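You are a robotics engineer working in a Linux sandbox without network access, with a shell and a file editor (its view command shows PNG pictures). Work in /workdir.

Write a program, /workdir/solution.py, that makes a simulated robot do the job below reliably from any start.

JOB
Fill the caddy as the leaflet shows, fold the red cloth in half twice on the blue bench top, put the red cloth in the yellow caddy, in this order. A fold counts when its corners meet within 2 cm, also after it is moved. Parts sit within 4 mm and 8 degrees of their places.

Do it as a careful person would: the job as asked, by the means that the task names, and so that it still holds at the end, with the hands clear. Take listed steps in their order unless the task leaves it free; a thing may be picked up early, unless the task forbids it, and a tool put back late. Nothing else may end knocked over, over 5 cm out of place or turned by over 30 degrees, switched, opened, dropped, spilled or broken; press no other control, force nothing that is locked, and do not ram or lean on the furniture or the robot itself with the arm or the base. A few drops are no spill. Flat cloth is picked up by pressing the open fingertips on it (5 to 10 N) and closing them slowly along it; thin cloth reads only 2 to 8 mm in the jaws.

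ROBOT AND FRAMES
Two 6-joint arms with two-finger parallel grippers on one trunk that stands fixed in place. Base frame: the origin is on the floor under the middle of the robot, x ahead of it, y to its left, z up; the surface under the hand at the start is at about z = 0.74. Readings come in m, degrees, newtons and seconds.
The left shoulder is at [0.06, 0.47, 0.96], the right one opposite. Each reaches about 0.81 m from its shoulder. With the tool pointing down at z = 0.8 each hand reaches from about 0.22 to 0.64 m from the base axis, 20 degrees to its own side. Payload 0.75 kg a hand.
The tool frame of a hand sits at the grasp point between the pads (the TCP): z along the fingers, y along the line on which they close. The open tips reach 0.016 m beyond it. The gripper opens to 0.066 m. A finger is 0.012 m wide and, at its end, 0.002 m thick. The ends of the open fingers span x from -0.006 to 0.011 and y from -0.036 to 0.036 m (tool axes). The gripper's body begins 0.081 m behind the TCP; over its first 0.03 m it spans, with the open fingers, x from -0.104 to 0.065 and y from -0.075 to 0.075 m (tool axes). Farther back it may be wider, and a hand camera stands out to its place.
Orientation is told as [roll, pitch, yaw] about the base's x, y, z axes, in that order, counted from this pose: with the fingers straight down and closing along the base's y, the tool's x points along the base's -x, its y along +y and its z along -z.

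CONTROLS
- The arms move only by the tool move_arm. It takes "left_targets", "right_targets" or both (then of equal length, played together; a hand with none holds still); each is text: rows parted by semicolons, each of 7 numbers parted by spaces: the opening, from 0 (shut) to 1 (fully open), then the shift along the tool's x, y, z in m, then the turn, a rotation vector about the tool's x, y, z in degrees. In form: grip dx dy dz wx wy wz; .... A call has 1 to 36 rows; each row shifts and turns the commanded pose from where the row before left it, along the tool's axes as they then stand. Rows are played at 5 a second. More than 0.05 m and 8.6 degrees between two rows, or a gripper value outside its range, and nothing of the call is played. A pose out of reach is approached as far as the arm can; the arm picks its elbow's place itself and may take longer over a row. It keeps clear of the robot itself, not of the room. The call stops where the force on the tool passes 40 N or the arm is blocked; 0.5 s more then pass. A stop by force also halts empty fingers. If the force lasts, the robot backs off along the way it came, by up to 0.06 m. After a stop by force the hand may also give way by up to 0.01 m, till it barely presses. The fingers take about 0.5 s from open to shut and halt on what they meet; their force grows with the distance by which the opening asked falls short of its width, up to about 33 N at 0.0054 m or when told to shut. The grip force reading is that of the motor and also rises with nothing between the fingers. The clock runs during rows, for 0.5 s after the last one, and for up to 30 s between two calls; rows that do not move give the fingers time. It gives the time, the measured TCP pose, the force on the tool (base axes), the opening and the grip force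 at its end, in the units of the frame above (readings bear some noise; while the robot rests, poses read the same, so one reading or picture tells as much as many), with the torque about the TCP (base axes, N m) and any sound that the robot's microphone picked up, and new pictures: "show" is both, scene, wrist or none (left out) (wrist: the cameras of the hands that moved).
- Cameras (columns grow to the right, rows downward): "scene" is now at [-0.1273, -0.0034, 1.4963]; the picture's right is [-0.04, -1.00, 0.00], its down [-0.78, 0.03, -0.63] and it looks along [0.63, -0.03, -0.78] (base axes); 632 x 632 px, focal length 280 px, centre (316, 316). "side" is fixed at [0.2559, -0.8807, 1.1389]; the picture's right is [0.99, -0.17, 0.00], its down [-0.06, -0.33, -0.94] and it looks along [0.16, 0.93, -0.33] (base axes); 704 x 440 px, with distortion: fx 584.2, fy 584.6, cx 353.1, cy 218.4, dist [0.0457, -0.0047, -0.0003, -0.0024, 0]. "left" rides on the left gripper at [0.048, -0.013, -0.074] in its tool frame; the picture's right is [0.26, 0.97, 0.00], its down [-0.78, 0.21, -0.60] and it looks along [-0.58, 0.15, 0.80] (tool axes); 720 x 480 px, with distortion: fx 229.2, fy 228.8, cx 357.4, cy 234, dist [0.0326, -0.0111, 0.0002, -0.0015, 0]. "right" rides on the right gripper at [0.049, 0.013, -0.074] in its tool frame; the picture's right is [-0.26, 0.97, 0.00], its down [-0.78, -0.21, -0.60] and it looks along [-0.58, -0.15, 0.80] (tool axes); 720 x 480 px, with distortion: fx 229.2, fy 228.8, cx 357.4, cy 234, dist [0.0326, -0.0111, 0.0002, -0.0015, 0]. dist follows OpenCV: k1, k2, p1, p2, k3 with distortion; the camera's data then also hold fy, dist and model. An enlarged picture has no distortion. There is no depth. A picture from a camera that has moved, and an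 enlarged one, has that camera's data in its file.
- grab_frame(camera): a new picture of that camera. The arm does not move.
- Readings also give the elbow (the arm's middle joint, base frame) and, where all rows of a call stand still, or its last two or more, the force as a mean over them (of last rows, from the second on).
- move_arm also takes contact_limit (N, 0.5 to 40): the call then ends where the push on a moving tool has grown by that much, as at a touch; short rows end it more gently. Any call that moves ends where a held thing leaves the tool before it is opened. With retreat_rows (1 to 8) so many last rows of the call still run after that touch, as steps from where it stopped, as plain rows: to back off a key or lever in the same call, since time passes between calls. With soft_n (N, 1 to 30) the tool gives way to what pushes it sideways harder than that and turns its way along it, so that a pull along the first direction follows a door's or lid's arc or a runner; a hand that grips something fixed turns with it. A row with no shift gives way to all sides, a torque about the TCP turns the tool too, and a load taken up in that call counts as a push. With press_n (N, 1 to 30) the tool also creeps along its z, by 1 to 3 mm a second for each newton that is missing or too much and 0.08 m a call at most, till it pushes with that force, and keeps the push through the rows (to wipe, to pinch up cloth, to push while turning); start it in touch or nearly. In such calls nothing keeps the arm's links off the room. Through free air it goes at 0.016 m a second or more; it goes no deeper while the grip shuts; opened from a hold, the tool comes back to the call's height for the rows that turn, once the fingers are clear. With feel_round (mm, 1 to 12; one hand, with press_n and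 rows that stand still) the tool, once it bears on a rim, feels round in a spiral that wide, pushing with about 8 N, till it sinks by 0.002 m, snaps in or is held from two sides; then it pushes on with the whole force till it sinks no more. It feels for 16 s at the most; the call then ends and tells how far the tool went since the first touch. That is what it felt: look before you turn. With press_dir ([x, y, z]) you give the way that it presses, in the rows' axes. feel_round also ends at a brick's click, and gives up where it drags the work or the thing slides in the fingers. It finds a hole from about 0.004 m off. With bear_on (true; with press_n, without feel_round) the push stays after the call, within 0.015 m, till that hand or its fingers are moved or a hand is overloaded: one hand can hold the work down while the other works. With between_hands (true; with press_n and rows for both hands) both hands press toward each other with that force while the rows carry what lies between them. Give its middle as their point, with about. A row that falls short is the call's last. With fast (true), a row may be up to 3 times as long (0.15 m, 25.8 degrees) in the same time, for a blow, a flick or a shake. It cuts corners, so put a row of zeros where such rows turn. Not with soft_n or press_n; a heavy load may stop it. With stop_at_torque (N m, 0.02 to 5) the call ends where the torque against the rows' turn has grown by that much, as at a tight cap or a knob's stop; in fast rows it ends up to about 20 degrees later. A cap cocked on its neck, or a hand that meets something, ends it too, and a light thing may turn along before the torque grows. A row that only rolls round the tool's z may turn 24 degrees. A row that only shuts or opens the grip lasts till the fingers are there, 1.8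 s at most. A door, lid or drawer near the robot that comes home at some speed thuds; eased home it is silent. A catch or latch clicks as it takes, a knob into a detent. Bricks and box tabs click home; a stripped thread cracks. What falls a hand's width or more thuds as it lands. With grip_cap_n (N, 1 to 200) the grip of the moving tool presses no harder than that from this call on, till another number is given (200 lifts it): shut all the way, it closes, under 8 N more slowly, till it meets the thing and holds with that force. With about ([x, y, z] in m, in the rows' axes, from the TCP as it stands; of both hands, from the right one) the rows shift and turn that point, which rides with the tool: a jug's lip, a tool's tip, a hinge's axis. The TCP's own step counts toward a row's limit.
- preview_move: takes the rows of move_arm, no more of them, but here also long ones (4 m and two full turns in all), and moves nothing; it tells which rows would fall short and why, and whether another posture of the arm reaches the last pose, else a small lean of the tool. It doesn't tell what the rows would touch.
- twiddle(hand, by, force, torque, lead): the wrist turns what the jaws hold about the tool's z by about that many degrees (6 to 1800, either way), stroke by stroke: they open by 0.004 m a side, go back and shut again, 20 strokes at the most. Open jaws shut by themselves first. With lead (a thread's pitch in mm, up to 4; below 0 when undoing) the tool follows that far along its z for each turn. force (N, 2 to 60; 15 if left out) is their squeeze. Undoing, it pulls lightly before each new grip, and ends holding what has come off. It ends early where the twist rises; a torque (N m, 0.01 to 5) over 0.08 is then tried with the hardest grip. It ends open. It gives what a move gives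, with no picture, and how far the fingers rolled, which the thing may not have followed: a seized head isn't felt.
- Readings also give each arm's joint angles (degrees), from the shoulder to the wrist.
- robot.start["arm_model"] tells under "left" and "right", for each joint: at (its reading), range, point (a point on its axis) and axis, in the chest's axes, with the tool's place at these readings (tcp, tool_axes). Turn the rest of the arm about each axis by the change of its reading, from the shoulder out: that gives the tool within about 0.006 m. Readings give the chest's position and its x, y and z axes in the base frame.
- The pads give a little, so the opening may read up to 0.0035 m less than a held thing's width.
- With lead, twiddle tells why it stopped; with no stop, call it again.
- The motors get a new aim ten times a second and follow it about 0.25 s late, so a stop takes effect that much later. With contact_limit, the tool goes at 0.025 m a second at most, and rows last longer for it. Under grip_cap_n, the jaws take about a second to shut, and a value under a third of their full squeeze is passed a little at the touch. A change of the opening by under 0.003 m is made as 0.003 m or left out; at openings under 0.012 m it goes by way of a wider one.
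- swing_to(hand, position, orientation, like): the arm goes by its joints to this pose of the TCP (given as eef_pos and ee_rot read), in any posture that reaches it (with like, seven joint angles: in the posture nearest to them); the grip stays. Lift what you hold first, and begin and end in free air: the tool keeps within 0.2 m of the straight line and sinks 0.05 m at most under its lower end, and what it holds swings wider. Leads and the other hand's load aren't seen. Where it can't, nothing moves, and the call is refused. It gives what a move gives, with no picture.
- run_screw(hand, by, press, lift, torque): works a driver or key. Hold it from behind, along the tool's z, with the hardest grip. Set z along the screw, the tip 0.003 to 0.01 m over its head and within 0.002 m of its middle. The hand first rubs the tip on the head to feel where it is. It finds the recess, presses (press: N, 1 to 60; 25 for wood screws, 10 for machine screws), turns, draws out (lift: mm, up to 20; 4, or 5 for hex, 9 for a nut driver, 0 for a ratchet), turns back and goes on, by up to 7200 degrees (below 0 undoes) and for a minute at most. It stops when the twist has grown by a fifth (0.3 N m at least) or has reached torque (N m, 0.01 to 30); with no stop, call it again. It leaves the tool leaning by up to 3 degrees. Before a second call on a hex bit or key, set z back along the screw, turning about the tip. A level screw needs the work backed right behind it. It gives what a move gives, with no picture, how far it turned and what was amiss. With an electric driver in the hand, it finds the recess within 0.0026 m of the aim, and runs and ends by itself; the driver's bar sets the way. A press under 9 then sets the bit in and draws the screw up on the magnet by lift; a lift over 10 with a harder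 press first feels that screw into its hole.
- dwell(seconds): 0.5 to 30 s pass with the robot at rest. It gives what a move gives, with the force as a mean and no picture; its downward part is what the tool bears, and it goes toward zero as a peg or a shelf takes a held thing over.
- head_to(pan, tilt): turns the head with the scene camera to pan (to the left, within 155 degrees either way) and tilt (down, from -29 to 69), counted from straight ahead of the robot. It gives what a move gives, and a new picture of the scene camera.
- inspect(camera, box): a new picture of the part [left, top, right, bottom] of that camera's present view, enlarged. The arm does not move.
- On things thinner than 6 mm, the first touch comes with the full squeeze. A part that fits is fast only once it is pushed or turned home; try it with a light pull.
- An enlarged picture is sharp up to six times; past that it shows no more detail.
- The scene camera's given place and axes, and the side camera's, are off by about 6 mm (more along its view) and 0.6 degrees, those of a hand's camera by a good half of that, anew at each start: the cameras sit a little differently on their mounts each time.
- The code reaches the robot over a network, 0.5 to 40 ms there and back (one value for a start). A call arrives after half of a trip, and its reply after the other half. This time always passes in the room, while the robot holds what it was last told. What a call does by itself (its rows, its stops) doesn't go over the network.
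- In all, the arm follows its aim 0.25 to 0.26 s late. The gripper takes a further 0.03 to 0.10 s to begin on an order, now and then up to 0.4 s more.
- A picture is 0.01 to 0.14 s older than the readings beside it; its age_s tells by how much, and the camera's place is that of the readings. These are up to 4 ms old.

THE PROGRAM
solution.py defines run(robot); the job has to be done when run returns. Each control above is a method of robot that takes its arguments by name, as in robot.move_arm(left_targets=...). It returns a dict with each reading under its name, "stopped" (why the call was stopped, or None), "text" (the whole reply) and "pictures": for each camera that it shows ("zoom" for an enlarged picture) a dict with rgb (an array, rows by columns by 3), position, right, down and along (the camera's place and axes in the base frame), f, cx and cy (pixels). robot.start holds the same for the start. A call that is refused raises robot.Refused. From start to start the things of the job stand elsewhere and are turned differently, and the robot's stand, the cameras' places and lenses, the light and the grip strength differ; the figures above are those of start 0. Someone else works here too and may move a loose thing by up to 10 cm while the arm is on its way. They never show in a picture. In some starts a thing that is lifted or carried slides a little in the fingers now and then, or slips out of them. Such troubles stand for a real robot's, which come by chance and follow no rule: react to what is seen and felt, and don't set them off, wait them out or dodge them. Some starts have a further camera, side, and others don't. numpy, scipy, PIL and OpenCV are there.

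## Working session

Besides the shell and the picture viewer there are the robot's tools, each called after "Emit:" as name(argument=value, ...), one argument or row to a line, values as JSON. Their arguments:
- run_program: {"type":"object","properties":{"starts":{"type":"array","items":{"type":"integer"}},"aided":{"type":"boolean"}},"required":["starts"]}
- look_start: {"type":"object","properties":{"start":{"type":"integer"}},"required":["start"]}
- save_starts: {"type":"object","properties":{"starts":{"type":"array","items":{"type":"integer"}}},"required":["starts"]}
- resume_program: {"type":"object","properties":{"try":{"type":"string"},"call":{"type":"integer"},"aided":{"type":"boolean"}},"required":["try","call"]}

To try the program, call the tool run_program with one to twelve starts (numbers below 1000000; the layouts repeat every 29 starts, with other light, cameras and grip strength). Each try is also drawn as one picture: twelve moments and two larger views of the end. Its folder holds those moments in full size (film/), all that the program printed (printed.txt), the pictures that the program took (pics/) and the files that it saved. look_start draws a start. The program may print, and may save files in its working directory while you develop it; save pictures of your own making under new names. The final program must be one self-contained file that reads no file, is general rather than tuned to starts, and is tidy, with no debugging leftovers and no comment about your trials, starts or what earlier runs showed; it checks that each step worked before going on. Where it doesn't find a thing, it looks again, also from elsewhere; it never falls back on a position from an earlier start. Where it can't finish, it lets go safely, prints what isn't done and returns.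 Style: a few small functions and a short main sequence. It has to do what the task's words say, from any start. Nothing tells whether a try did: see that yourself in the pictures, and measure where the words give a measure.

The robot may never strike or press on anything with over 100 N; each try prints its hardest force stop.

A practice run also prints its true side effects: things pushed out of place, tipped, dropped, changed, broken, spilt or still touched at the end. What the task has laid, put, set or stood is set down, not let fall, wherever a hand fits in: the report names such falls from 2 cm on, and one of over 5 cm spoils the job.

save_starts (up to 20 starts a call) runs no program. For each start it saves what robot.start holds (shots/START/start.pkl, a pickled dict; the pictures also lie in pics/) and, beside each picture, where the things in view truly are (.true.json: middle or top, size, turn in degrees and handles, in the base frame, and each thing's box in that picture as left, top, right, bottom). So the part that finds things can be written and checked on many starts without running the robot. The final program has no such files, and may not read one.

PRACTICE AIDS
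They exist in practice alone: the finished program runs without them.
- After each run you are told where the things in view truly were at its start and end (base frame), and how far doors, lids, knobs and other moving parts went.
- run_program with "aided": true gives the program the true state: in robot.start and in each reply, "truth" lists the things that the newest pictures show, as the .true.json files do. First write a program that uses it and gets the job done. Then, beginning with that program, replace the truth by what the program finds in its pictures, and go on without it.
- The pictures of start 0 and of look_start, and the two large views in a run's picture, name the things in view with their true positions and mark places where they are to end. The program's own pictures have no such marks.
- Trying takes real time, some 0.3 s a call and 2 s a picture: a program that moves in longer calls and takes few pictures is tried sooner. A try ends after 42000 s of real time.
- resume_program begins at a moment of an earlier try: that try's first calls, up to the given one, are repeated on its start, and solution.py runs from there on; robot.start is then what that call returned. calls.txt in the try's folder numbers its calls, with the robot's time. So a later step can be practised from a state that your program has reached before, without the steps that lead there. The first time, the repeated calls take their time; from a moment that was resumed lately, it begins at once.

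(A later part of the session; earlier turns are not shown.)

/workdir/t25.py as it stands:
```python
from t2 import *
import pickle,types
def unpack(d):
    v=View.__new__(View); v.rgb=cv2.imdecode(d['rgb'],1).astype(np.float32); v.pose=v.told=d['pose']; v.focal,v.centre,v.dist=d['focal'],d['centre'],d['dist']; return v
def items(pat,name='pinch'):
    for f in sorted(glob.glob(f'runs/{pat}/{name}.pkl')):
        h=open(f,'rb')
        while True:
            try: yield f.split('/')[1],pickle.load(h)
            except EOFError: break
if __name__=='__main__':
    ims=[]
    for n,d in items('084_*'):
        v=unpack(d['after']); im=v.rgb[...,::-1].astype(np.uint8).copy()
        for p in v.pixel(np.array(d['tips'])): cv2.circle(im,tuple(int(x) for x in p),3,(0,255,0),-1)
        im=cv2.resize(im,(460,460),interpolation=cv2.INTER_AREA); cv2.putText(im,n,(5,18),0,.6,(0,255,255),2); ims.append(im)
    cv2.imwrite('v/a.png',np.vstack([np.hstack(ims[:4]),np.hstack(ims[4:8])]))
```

```bash
cd /workdir; cat src/f_fold.py src/x_dev2.py
```

```text
# ---------------------------------------------------------------- handling the cloth

EX, EY = np.eye(3)[:2]
CREASE = 0.023                      # how much cloth stands above the fingertips in a pinch
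TAB = 0.024                         # how much cloth lies between the fingers in a grip on its faces


def box_round(points, margin):
    return list(itertools.product(*zip(np.min(points, 0) - margin, np.max(points, 0) + margin)))


def see_cloth(cell):
    """The cloth in an enlarged scene picture, with the arms aside."""
    cell.clear()
    view = cell.scene(box_round(Cloth(cell.turn_head(20)).outline, 0.04))
    cloth_truth(cell,'see',Cloth(view)) #DEV
    return Cloth(view)


def hover(arm, pose, cloth):
    """Go over a pose on the cloth, and measure the hand's place on the cloth's outline."""
    arm.swing(arm.eased(shifted(pose, UP * 0.13)))
    arm.jaws(1)
    eye, information, met = cloth.fit(arm.look())
    print('sight',arm.side,met.sum(),len(met),(gap(arm.eye(),eye)*U).round(1)) #DEV
    if met.sum() < 25 or norm(gap(arm.eye(), eye)[:3]) > 0.025:
        raise Trouble("the cloth isn't where it was")
    arm.doubt[[12, 13], [12, 13]] += 0.003 ** 2
    arm.learn_eye(eye, information)


def align(arm, pose, cloth, point, *ways):
    """Look closely at the cloth's sides that lie these ways from a point on it, with the hand turned as in
    the pose, and correct the arm's place by them."""
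    rims = np.array([cloth.rim(point, way) for way in ways])
    over = arm.eased(frame(pose[:3, :3], rims.mean(0) + UP * 0.06) @ frame(origin=(-0.035, 0, 0)) @ inv(TIP))
    arm.swing(arm.eased(shifted(over, UP * 0.07)))
    arm.jaws(0)
    arm.move(over)
    seen = Cloth(arm.look(box_round(rims, np.array([0.04, 0.04, 0]))))
    shift = sum(rim - seen.rim(rim - way * 0.022, way) for rim, way in zip(rims, ways))
    print('align',mm(shift)) #DEV
    if norm(shift) > 0.02:
        raise Trouble("the cloth isn't where it was")
    arm.errors = arm.errors + np.r_[np.zeros(12), shift, 0]
    arm.jaws(1)


def rise(arm):
    """Take the push off the bench and go up."""
    arm.cell.play({arm: [(shifted(arm.aim, UP * lift), arm.grip) for lift in (0.02, 0.04)]})
    arm.move(arm.eased(shifted(arm.hand(), UP * 0.1)))


def slide(arm, cloth, start, *goals):
    """Press the open fingertips on the cloth and slide it along the bench."""
    hover(arm, start, cloth)
    arm.press(start, 4)
    arm.move(*goals, step=0.015, press_n=7)
    say(arm,'slid',goals[-1]) #DEV
    rise(arm)


def clench(cell, arms):
    """Shut the fingers on cloth; where they halt with a weak grip, shut them anew."""
    cell.play({arm: [(arm.aim, 0)] for arm in arms}, grip_cap_n=200)
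    for slack in (0.03, 0.05, 0.015, 0.08):
        weak = [arm for arm in arms if arm.reading("gripper_force") < 14]
        if weak:
            print('FIRM',[(a.reading('finger_gap'),a.reading('gripper_force')) for a in weak]) #DEV
            cell.play({arm: [(arm.aim, arm.reading("finger_gap") / 0.066 + slack), (arm.aim, 0)] for arm in weak})


def slip_out(arm, way):
    """Let go of cloth that lies on the lower finger: that one stays, then slides out along a way."""
    across = arm.hand()[:3, 1] * np.sign(arm.hand()[2, 1])
    arm.cell.play({arm: [(shifted(arm.aim, across * 0.033 * x), x) for x in (0.2, 0.3, 0.4)]})
    hand = arm.hand()
    arm.move(*(arm.eased(shifted(hand, way * out + UP * up)) for out, up in ((0.035, 0.004), (0.055, 0.03), (0.06, 0.12))),
             step=0.015)


# ---------------------------------------------------------------- the first fold

def pinch_pose(arm, point, yaw, most):
    """The pose for a pinch that leans no more than the arm needs; None if that is more than `most` degrees."""
    poses = (tip_pose(point, yaw, tilt) for tilt in rad(np.arange(6, most, 2)))
    return next((pose for pose in poses if arm.stretch(pose) < 0.572), None)


def right_limit(cell):
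    """The y to which the cloth is brought for the right hand, which has to stay clear of the filled caddy."""
    tall = max(seat(cell.caddy, part)[1, 3] for part in PARTS)
    return max(0.0, caddy_corners(cell.caddy)[:, 1].max() + 0.04, tall + 0.13)


def fold_place(cell, cloth):
    """Where the middle of the cloth is to lie, so that both hands reach it."""
    return np.array([np.clip(cloth.middle[0] - 0.02, 0.395, 0.41), right_limit(cell) + cloth.width / 2, BENCH + 0.001])


def draw_near(cell, cloth):
    """Slide the flat cloth by its right edge to where the right hand reaches it."""
    start = cloth.rim(cloth.middle, -cloth.leftward) + cloth.leftward * 0.03 - UP * 0.001
    goal = fold_place(cell, cloth) - EY * (cloth.width / 2 - 0.03)
    slide(cell.left, cloth, tip_pose(start, heading(-cloth.leftward)), tip_pose(goal, -np.pi / 2))


def middle_poses(cell, cloth, most):
    """For each hand, its pose for a pinch at its end of the cloth's middle line; None if out of reach."""
    poses = {}
    for arm, near, far, side, more in ((cell.left, 0, 3, 1, 0.001), (cell.right, 1, 2, -1, 0.003)):
        outward = cloth.leftward * side
        point = cloth.corners[far] + unit(cloth.corners[near] - cloth.corners[far]) * (cloth.depth / 2 + more)
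        point = cloth.rim(point - outward * 0.03, outward) - outward * 0.019 - UP * 0.001
        poses[arm] = pinch_pose(arm, point, heading(-outward), most)
    return poses


def nip(cell, poses):
    """Press the open fingertips on the cloth and close them slowly along it."""
    light = {}
    for arm, pose in poses.items():
        arm.jaws(0.7, grip_cap_n=200)
        light[arm] = arm.press(pose, 8)
    A=ab(cell,poses) #DEV
    cell.play({arm: [(shifted(arm.aim, -UP * 0.0002 * (i % 2)), x) for i, x in enumerate(np.linspace(0.635, 0.18, 8))]
               for arm in poses})
    cell.play({arm: [(light[arm], 0.18), (shifted(light[arm], UP * 0.0005), 0.18)] for arm in poses})
    clench(cell, poses)
    pinch_note(cell,poses,A) #DEV


def pinched_evenly(cell, cloth, depth):
    """Whether both hands hold cloth, and have drawn the near corners in by no more than a finger's travel."""
    view = cell.scene(box_round(cloth.outline, 0.04))
    drawn = [(cloth.corner(near, view) - cloth.corners[3 - near]) @ cloth.ahead + depth for near in (0, 1)]
    print('drawn',mm(drawn)) #DEV
    return max(drawn) < 0.032 and min(arm.reading("finger_gap") for arm in cell.arms) >= 0.0017


def smooth(cell, depth):
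    """Undo the pinch: the fingers open along the cloth, and a ridge that is left is drawn out by the far half."""
    cell.play({arm: [(shifted(arm.loaded(arm.aim, -UP * 6), UP * 0.0002 * (i % 2)), x)
                     for i, x in enumerate(np.linspace(0, 0.85, 12))] for arm in cell.arms})
    for arm in cell.arms:
        rise(arm)
    cloth = see_cloth(cell)
    ridge = depth - cloth.sides.min()
    if ridge > 0.012:
        point = cloth.middle + cloth.ahead * 0.075 + cloth.leftward * 0.06 * np.sign(cloth.sides[1] - cloth.sides[0])
        arm, way = min(cell.arms, key=lambda arm: norm(point - arm.shoulder)), cloth.ahead * (ridge + 0.012)
        goal = arm.eased(tip_pose(point + way, heading(way)))
        slide(arm, cloth, shifted(goal, -way), goal)


def lay_in_half(cell, cloth, poses):
    """Lift the cloth by its middle line, so that it hangs in two halves, and lay it down toward the robot."""
    left, right = ((pose @ TIP)[:3, 3] for pose in poses.values())
    start = frame(turn(UP * heading(np.cross(left - right, UP))), (left + right) / 2)
    half = cloth.depth / 2
    hang, goal = half - CREASE, frame(origin=fold_place(cell, cloth) - EX * (half / 2 - CREASE))
    drag = hang + 0.03

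    def go(*stops):
        cell.move({arm: [arm.eased(line @ nudge([-x, 0, z, 0, -rad(roll), 0]) @ inv(start) @ poses[arm])
                         for line, x, z, roll in stops] for arm in poses}, step=0.02)

    top = shifted(goal, EX * drag)
    go((start, 0, 0.02, 0), (start, 0, half / 2, 0), (blend(start, top, 0.1), 0, half, 0),
       *((blend(start, top, share), 0, half + 0.02, 0) for share in (0.25, 0.5, 0.75, 1)))
    go(*((goal, -drag * (1 - share), height, 15 * share) for share, height in
         ((0, hang + 0.005), (0.25, hang - 0.02), (0.45, hang * 0.68), (0.65, hang * 0.44), (0.85, hang * 0.2), (1, 0.008))))
    cell.play({arm: [(arm.aim, 0.25), (arm.aim, 0.45)] for arm in poses})
    go((goal, 0.04, 0.012, 15), (goal, 0.045, 0.04, 15), (goal, 0.04, 0.13, 15))


def first_fold(cell, depth):
    """Fold the far half of the cloth, which is that deep, on the near half."""
    most, skip = 23, V['skip']
    for _ in range(8):
        cloth = see_cloth(cell)
        poses = middle_poses(cell, cloth, most)
        if any(pose is None for pose in poses.values()):
            draw_near(cell, cloth)
            most += 10
            continue
        for arm, pose in poses.items():
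            hover(arm, pose, cloth)
        cell.cloth=cloth; skip-=1 #DEV
        nip(cell, poses)
        if pinched_evenly(cell, cloth, depth) and skip<0:
            return lay_in_half(cell, cloth, poses)
        smooth(cell, depth)
    raise Trouble("the fingers don't get hold of the cloth's middle")


# ---------------------------------------------------------------- gripping the cloth at the bench's edge

# Where and how the left hand grips: its x on the bench's edge and its yaw and roll; how far the cloth hangs over; the
# left and right corner of its open side, and how far ahead of that side the grip is; from where the lower finger comes in;
# the least thickness of all the layers.
EdgeGrip = collections.namedtuple("EdgeGrip", "x yaw roll overhang corners inset outward least")
END_GRIP = EdgeGrip(0.39, 0, rad(-38), 0.034, (3, 2), -0.06, (0, 0.033, 0), 0.0018)
CORNER_GRIP = EdgeGrip(0.375, rad(45), rad(-45), 0.037, (0, 1), 0.03, (-0.052, 0.019, 0), 0.003)


class Brink:
    """The bench's left edge, over which the folded cloth is slid so that a finger gets under it."""

    def __init__(self, cell, grip):
        """Measure the cloth while it lies flat; find the edge, and feel for it with the hand turned as it will grip."""
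        self.cell, self.arm, self.grip, cloth = cell, cell.left, grip, see_cloth(cell)
        self.axes = tip_pose(np.zeros(3), grip.yaw, 0, grip.roll)[:3, :3]
        left, right = map(cloth.corner, grip.corners)
        self.length = norm(left - right)
        self.offset = inv(self.anchor(cloth)) @ on_bench(left, heading(left - right) - np.pi / 2)
        xs, start = np.arange(grip.x - 0.06, grip.x + 0.1, 0.004), cloth.outline[:, 1].max()
        ys = find_brink(cell.scene(), xs, np.arange(start - 0.06, 1.1, 0.001)) + np.arange(-0.03, 0.03, 0.001)
        self.y = find_brink(cell.scene([(xs[0], ys[0], BENCH), (xs[-1], ys[-1], BENCH)]), xs, ys)
        print('brink',round(self.y,4)) #DEV
        self.errors = self.feel()

    def anchor(self, cloth):
        """What hangs over droops, so the cloth's place is measured at its right corner."""
        return cloth.side_frame(self.grip.corners[1], self.length - 0.05)

    def feel(self):
        """Touch the bench's top and its side with shut fingers. Gives the arm's errors there."""
        arm, x = self.arm, self.grip.x
        top, side = (frame(self.axes, point - way * (np.abs(way @ self.axes[:, :2]) @ [0.006, 0.002])) @ inv(TIP)
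                     for way, point in ((-UP, (x, self.y - 0.025, BENCH)), (-EY, (x, self.y, BENCH - 0.012))))
        arm.swing(arm.eased(shifted(top, UP * 0.1)))
        arm.jaws(0)
        arm.doubt[[13, 14], [13, 14]] += 0.005 ** 2
        arm.press(top, 4)
        arm.move(shifted(top, UP * 0.02), shifted(side, EY * 0.012 + UP * 0.032), step=0.02)
        arm.press(side, 4, -EY)
        arm.move(shifted(side, EY * 0.01), arm.eased(shifted(side, EY * 0.005 + UP * 0.12)), step=0.02)
        arm.jaws(1)
        return arm.errors

    def slide_out(self):
        """Slide the cloth till its left side hangs over. Gives the cloth and a frame at its left corner."""
        goal = on_bench((self.grip.x - self.grip.inset, self.y + self.grip.overhang))
        for _ in range(5):
            cloth = see_cloth(self.cell)
            corner = self.anchor(cloth) @ self.offset
            print('edge',(gap(goal,corner)*U).round(1)[[0,1,5]],round(self.length,3)); inF(self.cell,'edge',corner) #DEV
            if np.all(np.abs(gap(goal, corner)[[0, 1, 5]]) < (0.02, 0.004, rad(4))):
                return cloth, corner
            touch = tip_pose((apply(inv(corner), cloth.middle)[0], -self.grip.overhang - 0.03, 0.003), -np.pi / 2)
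            slide(self.arm, cloth, corner @ touch, goal @ touch)
        raise Trouble("the cloth doesn't slide to the bench's edge")

    def take(self, cloth, corner):
        """Grip all the overhanging layers from above and below; the lower finger rises as the jaws close."""
        arm, inset, outward = self.arm, self.grip.inset, corner[:3, :3] @ self.grip.outward
        shut = corner @ frame(self.axes, (inset, -TAB, 0)) @ inv(TIP)

        def opened(back, height, opening):
            return shifted(shut, outward * back + UP * height + shut[:3, 1] * np.sign(shut[2, 1]) * opening / 2)

        arm.errors = self.errors
        align(arm, shut, cloth, apply(corner, (inset, -self.grip.overhang - 0.025, 0.002)), -corner[:3, 0] * np.sign(inset))
        arm.move(arm.eased(opened(1, 0.03, 0.066)), arm.eased(opened(1, -0.026, 0.066)), step=0.02)
        arm.move(opened(0, -0.026, 0.066), step=0.015)
        arm.settle(opened(0, -0.026, 0.066), 0.002, 2)
        say(arm,'under',opened(0, -0.026, 0.066)) #DEV
        heights, openings = np.linspace((-0.026, 0.066), (0.002, 0.016), 9)[1:].T
        rows = list(zip(arm.aims([opened(0, *stage) for stage in zip(heights, openings)]), openings / 0.066))
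        self.cell.play({arm: rows})
        clench(self.cell, [arm])
        say(arm,'shut',opened(0,.002,.016)); inF(self.cell,'shut',corner,1); intool(arm) #DEV
        if arm.reading("finger_gap") < self.grip.least:
            self.cell.play({arm: rows[::-1]})
            arm.move(arm.eased(opened(1, -0.026, 0.066)), arm.eased(opened(1, 0.03, 0.066)), step=0.02)
            raise Trouble("the fingers haven't got all the layers of the cloth")


# ---------------------------------------------------------------- the second fold

def second_fold(cell, brink):
    """Take the left end of the once folded cloth by its faces and lay it over on the right end."""
    arm, inset, length, (cloth, strip) = cell.left, brink.grip.inset, brink.length, brink.slide_out()
    radius = length / 2 - TAB

    def over(across, height, roll, drift=np.zeros(3)):
        point = (inset, -length / 2 - across * radius, height * radius)
        return arm.eased(shifted(strip @ tip_pose(point, 0, 0, rad(roll)), drift))

    align(arm, over(1, 0, 45), cloth, apply(strip, (-0.035, 0.035 - length, 0.002)), strip[:3, 0], -strip[:3, 1])
    landing = arm.errors
    arm.move(shifted(arm.hand(), UP * 0.07))
    brink.take(cloth, strip)
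    arm.move(over(-0.97, 0.08, -38), over(-0.88, 0.22, -38), over(-0.6, 0.55, -26), over(-0.3, 0.8, -12), over(0, 0.92, 0), step=0.02)
    print('switch',(gap(arm.hand(),arm.hand(None,landing))*U).round(1)) #DEV
    arm.errors = landing
    arm.move(over(0.3, 0.8, 18), over(0.55, 0.57, 36), over(0.75, 0.38, 45), step=0.02)
    drift = cloth.corner(1, cell.scene(box_round(cloth.corners[1:2], 0.05))) - cloth.corner(1)
    print('drift',mm(drift),round(length,3)); inF(cell,'mid',strip) #DEV
    drift = drift + strip[:3, :3] @ [V['ex'], V['ey'], 0]
    arm.move(over(0.96, 0.16, 45, drift), over(1, 0.09, 45, drift), step=0.015)
    arm.settle(over(1, 0.09, 45, drift), 0.002, 2)
    say(arm,'laid',over(1,.09,45,drift)); inF(cell,'laid',strip,1) #DEV
    slip_out(arm, -strip[:3, 1])
    arm.park(); inF(cell,'fold2',strip,1) #DEV


# ---------------------------------------------------------------- putting the cloth in the caddy

def turn_cloth(cell):
    """Turn the twice folded cloth round on the spot, so that its open corner becomes the near left one."""
    cloth = see_cloth(cell)
    middle = cloth.middle + UP * 0.003
    slide(cell.left, cloth, tip_pose(middle, heading(cloth.leftward)),
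          *(tip_pose((0.42, *middle[1:]), yaw) for yaw in (0, -np.pi / 2)))


def lay_in(cell, brink, errors):
    """Lift the folded cloth by its open corner, let it hang, and lay it out in the bay, where the arm has these errors."""
    arm, (cloth, packet) = cell.left, brink.slide_out()
    size = np.array([cloth.depth, -brink.length, 0])
    brink.take(cloth, packet)
    held = inv(packet) @ arm.hand() @ TIP
    way, length = unit((size - held[:3, 3]) * [1, 1, 0]), norm((size - held[:3, 3])[:2]) - 0.008

    def over(corner, onward, height, lean):
        axes = turn(np.cross(way, UP) * rad(lean)) @ held[:3, :3]
        return arm.eased(corner @ frame(axes, held[:3, 3] * [1, 1, 0] + (way * onward + UP * height) * length) @ inv(TIP))

    arm.move(*(over(packet, *stop) for stop in ((0, 0.05, 0), (0.085, 0.25, 0), (0.25, 0.55, -5), (0.47, 0.8, -10),
                                                 (0.68, 0.97, -15), (0.76, 1.2, -17))), step=0.02)
    cloth_truth(cell,'hang',pic=True); intool(arm) #DEV
    overview(cell)
    arm.errors = errors
    place = cell.caddy @ frame(origin=BAY + (0.004, 0.004, 0) - size / 2)
    if V.get('bench'): place=on_bench((.45,.12))@frame(origin=-size/2) #DEV
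    arm.move(shifted(over(packet, 0.76, 1.55, -17), -EY * 0.1), over(place, 0.3, 1.55, -17), over(place, 0.8, 1.45, -17),
             over(place, 0.82, 1.1, -17))
    cloth_truth(cell,'over',pic=True,F=place) #DEV
    arm.move(*(over(place, onward, height, -17) for onward, height in
               ((0.8, 0.98), (0.72, 0.9), (0.55, 0.72), (0.33, 0.5), (0.13, 0.27), (0, 0.07))), step=0.015)
    say(arm,'laid',over(place,0,.07,-17)); cloth_truth(cell,'laid',pic=True,F=place) #DEV
    slip_out(arm, -place[:3, :3] @ way)
    arm.park(); cloth_truth(cell,'in',pic=True,F=place) #DEV

V=dict(off=.0035,tilt=6,most=41,skip=0,tab=.024,gx=.06,hz=.003,hn=4,ex=.008,ey=.002)
def own(cell): return apply(cell.G, TRUTH['red cloth']['own_corners'])
def spread(c): return int(round(1e3*max(norm(a-b) for a in c for b in c)))
def mm(x): return (np.array(x)*1e3).round().astype(int).tolist()
def cloth_truth(cell,tag,seen=None,pic=False,F=None):
    if not TRUTH: return
    if pic:
        m=apply(cell.G,TRUTH['red cloth']['centre']); t=cell.left.tip(); m=(m+t)/2 if t[2]<1.06 else m; m[2]=.8; cell.scene(m+np.array([[-.15,.25,-.06],[.15,-.25,0],[.15,.2,.14],[-.15,-.25,-.06]]))
    c=own(cell); t=TRUTH['red cloth']
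    print('C',tag,cell.reply['time_s'],mm(c[0]-[0,0,BENCH]),'rel',mm(c[1:]-c[0]),'S',spread(c),'pairs',spread(c[[0,3]]),spread(c[[1,2]]),t['top_z'],t['lies_open'],
      '' if F is None else ('inF',mm(apply(inv(F),c)[:,:2].mean(0)),mm(apply(inv(F),apply(cell.G,t['corners']))[:,:2])))
    if seen is not None: print('  seen',mm((seen.corners-apply(cell.G,t['corners'])[[np.argmin(norm(apply(cell.G,t['corners'])-k,axis=1)) for k in seen.corners]])[:,:2]),'box-own',mm((seen.corner(0)-c[0])[:2]),mm((seen.corner(1)-c[1])[:2]),'size',mm([seen.depth,seen.width]),round(np.degrees(heading(seen.ahead))))
def intool(arm):
    if TRUTH: print('  tool',mm(apply(inv(arm.hand()@TIP),own(arm.cell))),arm.reading('finger_gap'),arm.reading('gripper_force'))
def caddy_truth(cell,pose):
    if not TRUTH: return
    t=TRUTH['yellow caddyT']; T=cell.G@frame(turn(UP*rad(t['yaw'])),(*t['top'][:2],BENCH))@frame(origin=(.028,0,0))
    print('caddy',T[:2,3],t['yaw'],'off plan',(gap(pose,T)*U).round()[[0,1,5]],'seen',(gap(T,cell.caddy)*U).round()[[0,1,5]],[np.r_[e[0],e[2]].round().astype(int).tolist() for p in PARTS for e in [err(cell,p,seat(T,p))] if e])
def begin(robot,arms=(0,1)):
    cell=Cell(robot); _note(robot.start); k=layout(); survey(cell); cell.G=to_scene(cell)
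    for i in arms: calibrate(cell.arms[i]); cell.arms[i].park()
    return cell,k
def save(cell,name='state'):
    if not TRUTH: return
    cell.clear(); cell.left.swing(tool_pose((0.27,0.62,1.085),rad(35))); print('SAVE',name,cell.reply['time_s']); pickle.dump(dict(start=getattr(cell,'first',cell.robot.start),more=getattr(cell,'more',{}),errors=[(a.errors,a.doubt,a.aim,a.leaning) for a in cell.arms],caddy=cell.caddy,G=cell.G,se=cell.scene_error,pan=round(cell.reply['head pan, tilt'][0]/10)*10),open(name+'.pkl','wb'))
def start_no(robot):
    import glob
    for f in glob.glob('/workdir/shots/*/start.pkl'):
        s=pickle.load(open(f,'rb'))
        if s['left_joint angles']==robot.start['left_joint angles'] and np.allclose(s['pictures']['scene']['position'],robot.start['pictures']['scene']['position'],atol=1e-5): return int(f.split('/')[-2])
    return -1
def inF(cell,tag,F,pic=False):
    if not TRUTH: return
    if pic: cell.scene(apply(F,[[-.18,.03,0],[.05,-.42,0],[.05,.03,.2],[-.18,-.42,0]]))
    c=apply(inv(F),own(cell)); print('F',tag,mm(c[[0,3,1,2]]),'d',mm((c[[0,3]].mean(0)-c[[1,2]].mean(0))[:2]),'S',spread(c),cell.left.reading('finger_gap'))
def ab(cell,poses):
    if not TRUTH: return
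    cell.view=cell.scene(box_round(cell.cloth.outline,.04)); c=own(cell); out=[]
    for arm,n,f in ((cell.left,0,3),(cell.right,1,2)):
        u=unit(c[f]-c[n]); t=arm.tip(); out.append(np.array([(t-c[n])@u,(c[f]-t)@u]))
    return np.array(out)
def pack(v): return dict(rgb=cv2.imencode('.png',v.rgb.astype(np.uint8))[1],pose=v.pose,focal=v.focal,centre=v.centre,dist=v.dist)
def pinch_note(cell,poses,A):
    if not TRUTH: return
    C=ab(cell,poses)
    print('Q',*[f"| t{np.degrees(np.arccos(-poses[a][2,2])):.0f} {mm(A[i,0]-A[i,1])} {mm(A[i]-C[i])} ={mm(C[i,0]-C[i,1])} g{a.reading('finger_gap')*1e4:.0f}" for i,a in enumerate(poses)])
    pickle.dump(dict(before=pack(cell.cloth.view),after=pack(cell.view),tips=[a.tip() for a in poses],own=own(cell),A=A,C=C,gaps=[a.reading('finger_gap') for a in poses]),open('pinch.pkl','ab'))
```

```bash
cd /workdir; cat lg2.sh sm.py; grep -v '^  low\|^calib' runs/094_start71/log.txt | cut -c1-190 | tail -60
```

```text
#!/bin/bash
# lg2.sh run_dir [from-regex] [width]
sed -n "/${2:-.}/,\$p" /workdir/runs/$1/log.txt | grep -vE "^calib|^over|^sight|^  seen|^slid|^felt|^  low|^cand|^ +[~^]+$|^F edge|^FIRM" | sed 's/array//; s/  */ /g; s/, /,/g; s/\],\[/ /g; s/[][]//g' | uniq | cut -c1-${3:-150}
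# sm.py run: one summary per try
import sys,glob,re
for d in sorted(glob.glob(f'runs/{sys.argv[1]}_*'),key=lambda d:int(d.split('start')[1])):
    L=open(d+'/log.txt').read().split('\n'); k=int(d.split('start')[1]); o=[]; last=None; hauls=0
    for l in L:
        if l.startswith('C '): last=l
        S=lambda: re.search(r' S (\d+)',last)[1]
        if l.startswith('stood'): o.append('~'+l.split()[1][:2])
        elif l.startswith('SAVE fill'): o.append('FILL@%d'%float(l.split()[2]))
        elif l.startswith('Q '): o.append('Q'+'/'.join(re.findall(r'=(-?\d+)',l)))
        elif l.startswith('SAVE fold1'): o.append('f1:'+'/'.join(re.search(r'pairs (\d+) (\d+)',last).groups()))
        elif l.startswith('F fold2'): o.append('d'+re.search(r' d (\[.*?\])',l)[1].replace(' ',''))
        elif l.startswith('SAVE fold '): o.append('f2:'+S())
        elif l.startswith('haul '): o.append('h')
        elif l.startswith('brink') and 'f2' in ''.join(o): o.append('turn:'+S())
        elif l.startswith(('C hang','C laid','C in')): o.append(l.split()[1]+':'+S())
        elif l.startswith('C bay'): o.append('bay:'+S()+re.search(r"'inF', (\[.*?\])",l.split("'inF', ")[0]+"'inF', "+'[0]')[1][:0])
        elif l.startswith('STOP'): o.append('{'+l[5:45]+'}')
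        elif 'trying again' in l: o.append('<'+l.split(';')[0][4:50]+'>')
        elif l.startswith(('Stopped','The job')): o.append(l.split('. Not')[0][:70])
    print(k,'L%d'%(k%29),re.sub(r'( h\b)+',lambda m:' %dh'%(len(m[0])//2),' '.join(o)))
loc thermometer [0.65  0.047 0.741] (array([ 4.8,  1.1, -3.1]), -178, 0)
plan left [ 0.32 -0.14  0.74] [ 46. 320. 290.]
take thermometer left 0.81 [-0.4 18.2 12.3  0.2 -0.3  0. ]
shut l t 193.0 [0.655 0.068 0.878] [ 5.   3.5  9.3 -1.  -0.6  1.3] F [-5.7, 4.4, 13.6] gap 0.0093 24.0
the fingers missed the thermometer; trying again
over 179 0.3
cand thermometer 0.29 0.75 True [0.65  0.047 0.741]
loc thermometer [0.65  0.047 0.741] (array([ 4.6,  0.6, -3. ]), 179, 0)
plan left [ 0.32 -0.14  0.74] [ 46. 320. 290.]
take thermometer left 0.63 [-0.  17.9  8.8  0.6 -1.   0. ]
shut l t 209.5 [0.652 0.064 0.878] [ 3.7  1.3 12.5 -0.6 -1.7 -0.1] F [6.5, -5.1, 21.8] gap 0.0097 24.0
the fingers missed the thermometer; trying again
over 178 0.3
cand thermometer 0.3 0.74 True [0.648 0.047 0.743]
loc thermometer [0.648 0.047 0.743] (array([ 3. ,  0.9, -1.3]), 178, 0)
plan left [ 0.32 -0.14  0.74] [ 46. 320. 290.]
take thermometer left 0.82 [ 1.7 18.2 10.3  0.2 -0.4  0. ]
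shut l t 224.8 [0.652 0.063 0.868] [ 2.  -0.8 -0.6 -0.2 -0.1  0.2] F [-6.9, 3.6, 3.1] gap 0.0093 24.1
the fingers missed the thermometer; trying again
over 181 0.3
cand thermometer 0.35 0.76 True [0.65  0.047 0.741]
loc thermometer [0.65  0.047 0.741] (array([ 6. ,  0.9, -3.8]), 178, 0)
plan left [ 0.32 -0.14  0.74] [ 46. 320. 290.]
take thermometer left 0.77 [-0.2 17.4 12.9 -0.  -0.9  0. ]
shut l t 239.7 [0.649 0.064 0.869] [ 0.2 -0.1  0.1  0.1  0.3  0.3] F [-12.5, 9.4, 1.8] gap 0.0099 24.1
the fingers missed the thermometer; trying again
over 179 0.3
cand thermometer 0.28 0.76 True [0.647 0.047 0.744]
loc thermometer [0.647 0.047 0.744] (array([ 2.4,  0.6, -0.7]), 177, 0)
plan left [ 0.32 -0.14  0.74] [ 46. 320. 290.]
take thermometer left 0.76 [ 1.5 18.7  9.8  0.5  0.1  0. ]
shut l t 254.8 [0.651 0.062 0.869] [ 2.1 -1.7  0.8 -0.4 -0.6  0.2] F [19.2, -13.2, 5.3] gap 0.0097 24.2
the fingers missed the thermometer; trying again
over 178 0.3
cand thermometer 0.29 0.77 True [0.648 0.047 0.743]
loc thermometer [0.648 0.047 0.743] (array([ 2.7,  0.6, -1.2]), 179, 0)
plan left [ 0.32 -0.14  0.74] [ 46. 320. 290.]
take thermometer left 0.85 [ 0.6 18.9 10.2  0.6  0.2  0. ]
shut l t 269.6 [0.651 0.063 0.868] [ 1.3 -0.8 -0.8  0.1 -0.1  0.4] F [-10.3, 7.8, 2.6] gap 0.0095 24.9
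the fingers missed the thermometer; trying again
over 179 0.3
cand thermometer 0.3 0.77 True [0.646 0.046 0.745]
loc thermometer [0.646 0.046 0.745] (array([1.2, 0.6, 0. ]), 178, 0)
plan left [ 0.32 -0.14  0.74] [ 46. 320. 290.]
take thermometer left 0.81 [ 2.  18.7  8.9  0.6  0.2  0. ]
shut l t 284.9 [0.649 0.062 0.867] [-1.1 -1.4 -1.2  0.2  0.2 -0.1] F [-22.0, 16.9, 1.5] gap 0.0097 23.9
the fingers missed the thermometer; trying again
over 180 0.3
Traceback (most recent call last):
  File "solution.py", line 1752, in run
    step(cell)
    ~~~~^^^^^^
  File "solution.py", line 1101, in fill
    stow(cell, part)
    ~~~~^^^^^^^^^^^^
  File "solution.py", line 1096, in stow
    raise Trouble(f"the {part.name} isn't in its hole")
<run_path>.Trouble: the thermometer isn't in its hole

Stopped, because the thermometer isn't in its hole. Not done: fill the caddy, fold the cloth, put the cloth in the caddy, check it all.
```

```bash
cd /workdir; cat t29.py | head -40; for d in runs/09[0-4]_* runs/08[5-9]_*; do grep -A1 -h '^take \(therm\|marker\)' $d/log.txt 2>/dev/null | grep -v '^--' | paste - - | awk -v d=${d#runs/} '{print d,$0}' | sed 's/  */ /g; s/shut . t//; s/F \[.*\] gap/gap/' ; done | cut -c1-170 | tail -50
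```

```text
# t29.py run tags part [n]: kept pictures with the fit drawn
from t25 import *
import sys
exec(open('src/b_item.py').read())
P={p.name:p for p in PARTS}; ims=[]
for spec in sys.argv[1:]:
  run,tags,part,sel=spec.split(':')
  L=[d for n,d in items(run,'d') if d['tag'] in tags.split(',') and d['k'].startswith(part)]
  for d in eval('L[%s]'%sel.replace(';',':')):
    v=unpack(d); im=v.rgb[...,::-1].astype(np.uint8).copy(); p=P[d['k']]
    for key,col in (('guess',(255,0,255)),('fit',(0,255,0))):
        if key in d:
            e=apply(d[key],part_edges(p,apply(inv(d[key]),v.pose[:3,3])))
            for q in v.pixel(e[0,::3]): cv2.circle(im,tuple(int(x) for x in q),2,col,-1)
    h=400; im=cv2.resize(im,(im.shape[1]*h//im.shape[0],h),interpolation=cv2.INTER_AREA); w=im.shape[1]; im=im[:,(w-h)//2:(w+h)//2].copy()
    cv2.putText(im,run[4:]+' '+d['tag'],(4,16),0,.5,(0,255,255),2); ims.append(im)
ims+=[ims[0]*0]*(-len(ims)%4 if len(ims)>4 else 0); cv2.imwrite('v/a.png',np.vstack([np.hstack(ims[i:i+4]) for i in range(0,len(ims),4)]))
094_start58 take thermometer right 0.75 [-7.8 -6.7 8.2 -0.1 -0.4 -0. ]	 225.0 [ 0.612 -0.003 0.865] [ 2.8 -0.4 0.4 0. -0.6 0.4] gap 0.0143 24.0
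094_start58 take thermometer right 0.93 [ 2.3 -1.6 0.9 0.4 -0.4 -0. ]	 262.8 [ 0.283 -0.12 0.856] [-1. -0.9 -3.5 -0.1 -0.2 -0.1] gap 0.0147 23.4
094_start58 take marker left 0.78 [-16.2 17.6 8.6 -0. -0.6 -0. ]	 300.1 [0.618 0.07 0.866] [-0.6 0.4 -0.6 0.4 0.2 0.5] gap 0.0115 21.5
094_start58 take marker right 0.85 [ 1.6 -0.3 -0.7 0.4 -0.2 0. ]	 334.1 [ 0.276 -0.124 0.855] [ 0.9 -1.2 -2.1 -0.2 0. -0.3] gap 0.0147 22.5
094_start59 take thermometer right 0.77 [-4.7 -0.1 3. 0.1 -0. -0. ]	 253.3 [ 0.603 -0.005 0.862] [ 1.2 -0.8 0.3 0. 0.1 -0.2] gap 0.0149 20.4
094_start60 take thermometer right 0.71 [-3.5 0.5 3.4 0.4 -0.8 0. ]	 228.5 [ 0.572 -0.09 0.86 ] [-0.3 2.2 -1.3 -0.1 0. 0.5] gap 0.0147 24.6
094_start60 take marker right 0.7 [-3.3 0.7 2. 0.4 -0.9 -0. ]	 267.8 [ 0.567 -0.044 0.858] [-0.5 0.2 -0.6 -0.1 -0.2 0.5] gap 0.0147 24.3
094_start61 take thermometer left 0.85 [-6.2 2.7 -2.2 0.2 -0.2 -0. ]	 309.0 [0.644 0.04 0.856] [ 1.1 -1. 0.7 0.1 -0. 0.2] gap 0.014 20.1
094_start61 take thermometer right 0.9 [ 1.3 -4.6 -1.4 0.2 -0.2 -0. ]	 342.5 [ 0.339 -0.164 0.856] [-1.5 -0.3 -1.5 -0.1 -0.3 -0.5] gap 0.0148 19.2
094_start64 take thermometer right 0.56 [-15.9 7.4 3.3 -0.5 0.5 0. ]	 229.7 [ 0.666 -0.164 0.861] [ 2.1 1. 0.7 0.4 -0.4 -0.1] gap 0.0147 20.4
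094_start64 take thermometer right 0.74 [-1.3 0.3 1.8 -0.5 -1.2 -0. ]	 262.1 [ 0.437 -0.298 0.857] [-1. -0.9 -1.3 -0.1 0.2 0.8] gap 0.0147 21.2
094_start64 take marker right 0.73 [-24.8 11.3 1.7 0.8 -1.1 0. ]	 304.8 [ 0.674 -0.118 0.857] [-0.2 0.5 0.8 -0. 0.3 0.4] gap 0.0145 21.3
094_start64 take marker right 0.89 [-1.1 0.2 -0.1 -0.3 -1.2 -0. ]	 339.9 [ 0.437 -0.3 0.854] [ 0.1 -1.3 -2.5 -0.1 0.3 -0.1] gap 0.0147 20.7
094_start65 take thermometer right 0.71 [-1.5 -0.9 2. 0.1 -0.6 -0. ]	 235.0 [ 0.616 -0.159 0.862] [ 2.3 2.8 0.7 0.4 -0.5 0.3] gap 0.0148 22.7
094_start65 take marker right 0.69 [-6. 0.6 4.7 -0.1 -0.3 -0. ]	 272.5 [ 0.629 -0.114 0.858] [-0.5 1. -0.8 -0.3 -0.2 0.3] gap 0.0144 23.8
094_start66 take thermometer left 0.57 [-8.2 -0.4 2.8 0.5 0.8 0. ]	 206.3 [0.646 0.07 0.861] [-0.3 -2.2 1.2 0. 0.1 -0.6] gap 0.0146 23.4
094_start66 take thermometer right 0.91 [ 2.7 -2.6 1.4 0.1 -0.6 0. ]	 239.4 [ 0.362 -0.184 0.858] [-0.7 0.5 -1.6 -0. -0.3 -0.3] gap 0.0138 20.3
094_start68 take thermometer right 0.81 [-5.9 -5.9 -0.7 -0.1 -0.1 -0. ]	 216.2 [ 0.602 -0.01 0.86 ] [ 0.5 0.6 0.7 -0.4 -0.8 0.3] gap 0.0146 22.2
094_start71 take thermometer left 0.81 [-0.4 18.2 12.3 0.2 -0.3 0. ]	 193.0 [0.655 0.068 0.878] [ 5. 3.5 9.3 -1. -0.6 1.3] gap 0.0093 24.0
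094_start71 take thermometer left 0.63 [-0. 17.9 8.8 0.6 -1. 0. ]	 209.5 [0.652 0.064 0.878] [ 3.7 1.3 12.5 -0.6 -1.7 -0.1] gap 0.0097 24.0
094_start71 take thermometer left 0.82 [ 1.7 18.2 10.3 0.2 -0.4 0. ]	 224.8 [0.652 0.063 0.868] [ 2. -0.8 -0.6 -0.2 -0.1 0.2] gap 0.0093 24.1
094_start71 take thermometer left 0.77 [-0.2 17.4 12.9 -0. -0.9 0. ]	 239.7 [0.649 0.064 0.869] [ 0.2 -0.1 0.1 0.1 0.3 0.3] gap 0.0099 24.1
094_start71 take thermometer left 0.76 [ 1.5 18.7 9.8 0.5 0.1 0. ]	 254.8 [0.651 0.062 0.869] [ 2.1 -1.7 0.8 -0.4 -0.6 0.2] gap 0.0097 24.2
094_start71 take thermometer left 0.85 [ 0.6 18.9 10.2 0.6 0.2 0. ]	 269.6 [0.651 0.063 0.868] [ 1.3 -0.8 -0.8 0.1 -0.1 0.4] gap 0.0095 24.9
094_start71 take thermometer left 0.81 [ 2. 18.7 8.9 0.6 0.2 0. ]	 284.9 [0.649 0.062 0.867] [-1.1 -1.4 -1.2 0.2 0.2 -0.1] gap 0.0097 23.9
094_start75 take thermometer left 0.72 [-2.4 -3.3 1.5 -0.4 -0.9 0. ]	STOP 328.9 stopped in row 3 (left hand): the force on the tool passed its limit at 40 N (the readings
094_start75 take thermometer left 0.76 [-4.3 -2.1 1.5 0.5 0.3 -0. ]	 342.9 [0.608 0.015 0.861] [ 0.6 -1.2 0.2 0. -0.4 -0.5] gap 0.0139 20.2
094_start75 take thermometer right 0.86 [ 3.3 -6.1 0.9 0.4 -0.6 0. ]	 376.1 [ 0.287 -0.124 0.858] [ 1.8 -1. -2.1 0.1 -0.4 -0.3] gap 0.0131 22.7
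094_start75 take thermometer right 0.83 [ 2.3 -5.9 3.4 0.4 -0.6 0. ]	 404.4 [ 0.284 -0.125 0.858] [-0.8 -2.2 -3.4 -0.4 -0. -0.4] gap 0.0118 20.3
094_start75 take thermometer right 0.82 [ 1.3 1.9 -3. -0.1 -0.3 -0. ]	 469.2 [ 0.542 -0.396 0.853] [-0.6 -0.9 -3.3 -0.2 -0.1 0.4] gap 0.0133 21.9
094_start78 take thermometer right 0.73 [-1.3 -1.4 2.9 0.4 -0.8 -0. ]	 210.7 [ 0.606 -0.067 0.861] [ 0.9 0.2 -0.4 -0.7 -0.4 0.3] gap 0.0146 23.4
094_start78 take thermometer right 0.78 [ 3.3 -1.6 1.2 0.1 -0.6 -0. ]	 242.3 [ 0.361 -0.18 0.858] [-0.1 -0. -1.8 0.4 0. -0.6] gap 0.0146 22.6
094_start78 take marker right 0.68 [-0.5 -1. 2.8 0.3 -0.6 -0. ]	 277.2 [ 0.603 -0.021 0.861] [ 1.3 -2.3 0.3 -0.1 0. -0.6] gap 0.0146 23.1
088_start59 take thermometer right 0.78 [-7.8 2.4 5.5 0.3 -0.1 -0. ]	 257.6 [ 0.598 -0.002 0.861] [-0. 0.5 1. 0. -0.3 0.1] gap 0.0146 22.9
088_start59 take thermometer right 0.95 [ 2. -3.3 -1.1 0.1 -0.6 -0. ]	 290.4 [ 0.319 -0.146 0.857] [ 1.7 -1.6 -1. -0.2 -0. 0.5] gap 0.0 18.3
088_start64 take thermometer right 0.56 [-9.8 7.5 2.6 0.6 -1.2 -0. ]	 331.3 [ 0.661 -0.166 0.86 ] [-0.6 0.6 -0.8 -0. 0.1 0.1] gap 0.0147 23.8
088_start64 take thermometer right 0.73 [ 0.8 -2. -1.7 -0.6 -1.1 -0. ]	 361.8 [ 0.438 -0.302 0.856] [-0.8 -0.9 -2.7 0.2 0.2 0.3] gap 0.014 23.0
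088_start64 take marker right 0.28 [ 2.4 11. -7.2 0.4 -0.8 0. ]	the marker is no longer there; trying again
088_start64 take marker right 0.26 [ 3.5 12.9 5.3 0.4 -0.4 -0. ]	the marker is no longer there; trying again
088_start64 take marker right 0.21 [ 13. -16.4 8.4 -0.7 -0.5 -0. ]	the marker is no longer there; trying again
088_start64 take marker right 0.24 [ 15.2 -15.7 7.8 -0.8 -0.6 -0. ]	the marker is no longer there; trying again
088_start64 take marker right 0.28 [ 2. 11.1 -7. -0.1 0.2 0. ]	the marker is no longer there; trying again
088_start64 take marker right 0.27 [ 9.4 15.5 -3.7 0.3 -0.4 -0. ]	the marker is no longer there; trying again
088_start64 take marker right 0.27 [ 5.5 15.1 -7.8 1. -1.2 -0. ]	the marker is no longer there; trying again
088_start67 take thermometer right 0.76 [-6.2 -1.3 5.2 0.3 -0.9 0. ]	 383.9 [ 0.629 -0.164 0.86 ] [ 1.9 0.3 -0.1 -0.3 -0.5 0.2] gap 0.0146 22.1
088_start67 take marker right 0.7 [-7.7 -1.6 4.9 -0. -0.1 -0. ]	 424.6 [ 0.644 -0.115 0.86 ] [ 3.2 2.8 2.1 0.3 -0.6 -0.1] gap 0.0146 23.5
088_start67 take marker right 0.91 [-0.3 0. 2.8 1.1 0. 0. ]	 459.5 [ 0.361 -0.183 0.856] [ 1. -1.5 -1. -0.1 -0.1 -0.5] gap 0.0145 23.6
```

```bash
cd /workdir; python3 t29.py '094_start71:take:therm:0;7;2' '094_start71:take,held:spirit:0;4'; grep -v '^  low\|^cand\|^over' runs/094_start71/log.txt | cut -c1-190 | grep -n -B12 -A12 'left the tool' | head -50; grep calib runs/094_start71/log.txt
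```

```text
49-held  1 0.82 0.49 [-0.8  1.   0.5 -0.6 -0.7  0. ] [ 18.3   7.4  -1.8   3.1 -12.8   0.1] foot [ 0.5  1.4 83.8]
50-hole 111 [ 0.6 -0.1  0.8 -0.   0.2 -0. ]
51-held  0 0.89 0.72 [ 0.1  0.1  0.1  0.1 -0.1 -0. ] [ 3.9  1.4  0.3  1.1 -3.1  0. ] foot [ 0.4  1.4 83.6]
52-hole 94 [ 1.1 -1.   0.9  0.2  0.4 -0. ]
53-held  0 0.88 0.74 [-0.1 -0.   0.2  0.   0.  -0. ] [-2.8 -1.   0.1 -0.7  2.2  0. ] foot [ 0.6  1.5 83.5]
54-hole 64 [ 2.4  0.6 -0.6 -0.4  0.7 -0.1]
55-left red -0.1
56-seated red [1.] (array([ 0. , -0. ,  0.5]), 109, 0)
57-loc spirit [0.485 0.019 0.739] (array([ 0.4,  0. , -1.2]), -14, 0)
58-plan right [ 0.581 -0.25   0.745] [20. 50. 60.]
59-take spirit right 0.81 [ 0.5 -1.4 -2.2 -0.5 -0.2  0. ]
60-shut r t 170.0 [0.485 0.021 0.827] [-0.5  0.9  0.1 -0.   0.4  0.2] F [4.0, 4.5, 6.0] gap 0.0179 23.2
61:STOP 171.6 stopped in row 5 (right hand): the held thing left the tool; the commanded pose is now the measured one
62:stopped in row 5 (right hand): the held thing left the tool; the commanded pose is now the measured one; trying again
63-seated spirit [0.] (array([ 103.4, -274.5,    4.5]), -113, 0)
64-seated spirit [1.] (array([ 103.4, -274.5,    4.5]), -113, 0)
65-loc thermometer [0.65  0.047 0.741] (array([ 4.8,  1.1, -3.1]), -178, 0)
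66-plan left [ 0.32 -0.14  0.74] [ 46. 320. 290.]
67-take thermometer left 0.81 [-0.4 18.2 12.3  0.2 -0.3  0. ]
68-shut l t 193.0 [0.655 0.068 0.878] [ 5.   3.5  9.3 -1.  -0.6  1.3] F [-5.7, 4.4, 13.6] gap 0.0093 24.0
69-the fingers missed the thermometer; trying again
70-loc thermometer [0.65  0.047 0.741] (array([ 4.6,  0.6, -3. ]), 179, 0)
71-plan left [ 0.32 -0.14  0.74] [ 46. 320. 290.]
72-take thermometer left 0.63 [-0.  17.9  8.8  0.6 -1.   0. ]
73-shut l t 209.5 [0.652 0.064 0.878] [ 3.7  1.3 12.5 -0.6 -1.7 -0.1] F [6.5, -5.1, 21.8] gap 0.0097 24.0
74-the fingers missed the thermometer; trying again
calib left 218 [-5.1 25.   6.1 -1.1 -0.4 -0.5]
calib left 125 [ 3.8  3.2 -9.5 -1.1  0.2  0.4]
calib left 171 [  4.2 -12.5   7.1   0.7   0.    0.4]
calib left 273 [  1.3 -15.7  -1.    1.1  -0.2   0. ]
calib right 258 [-0.1 -0.3  0.8 -0.2  0.1  0.5]
calib right 286 [-1.7 -0.4  0.7  0.2 -0.2 -0.1]
calib right 295 [-0.1 -1.4 -0.7  0.2 -0.1  0.1]
calib right 305 [-0.5  0.5  0.7 -0.1 -0.1 -0.2]
```

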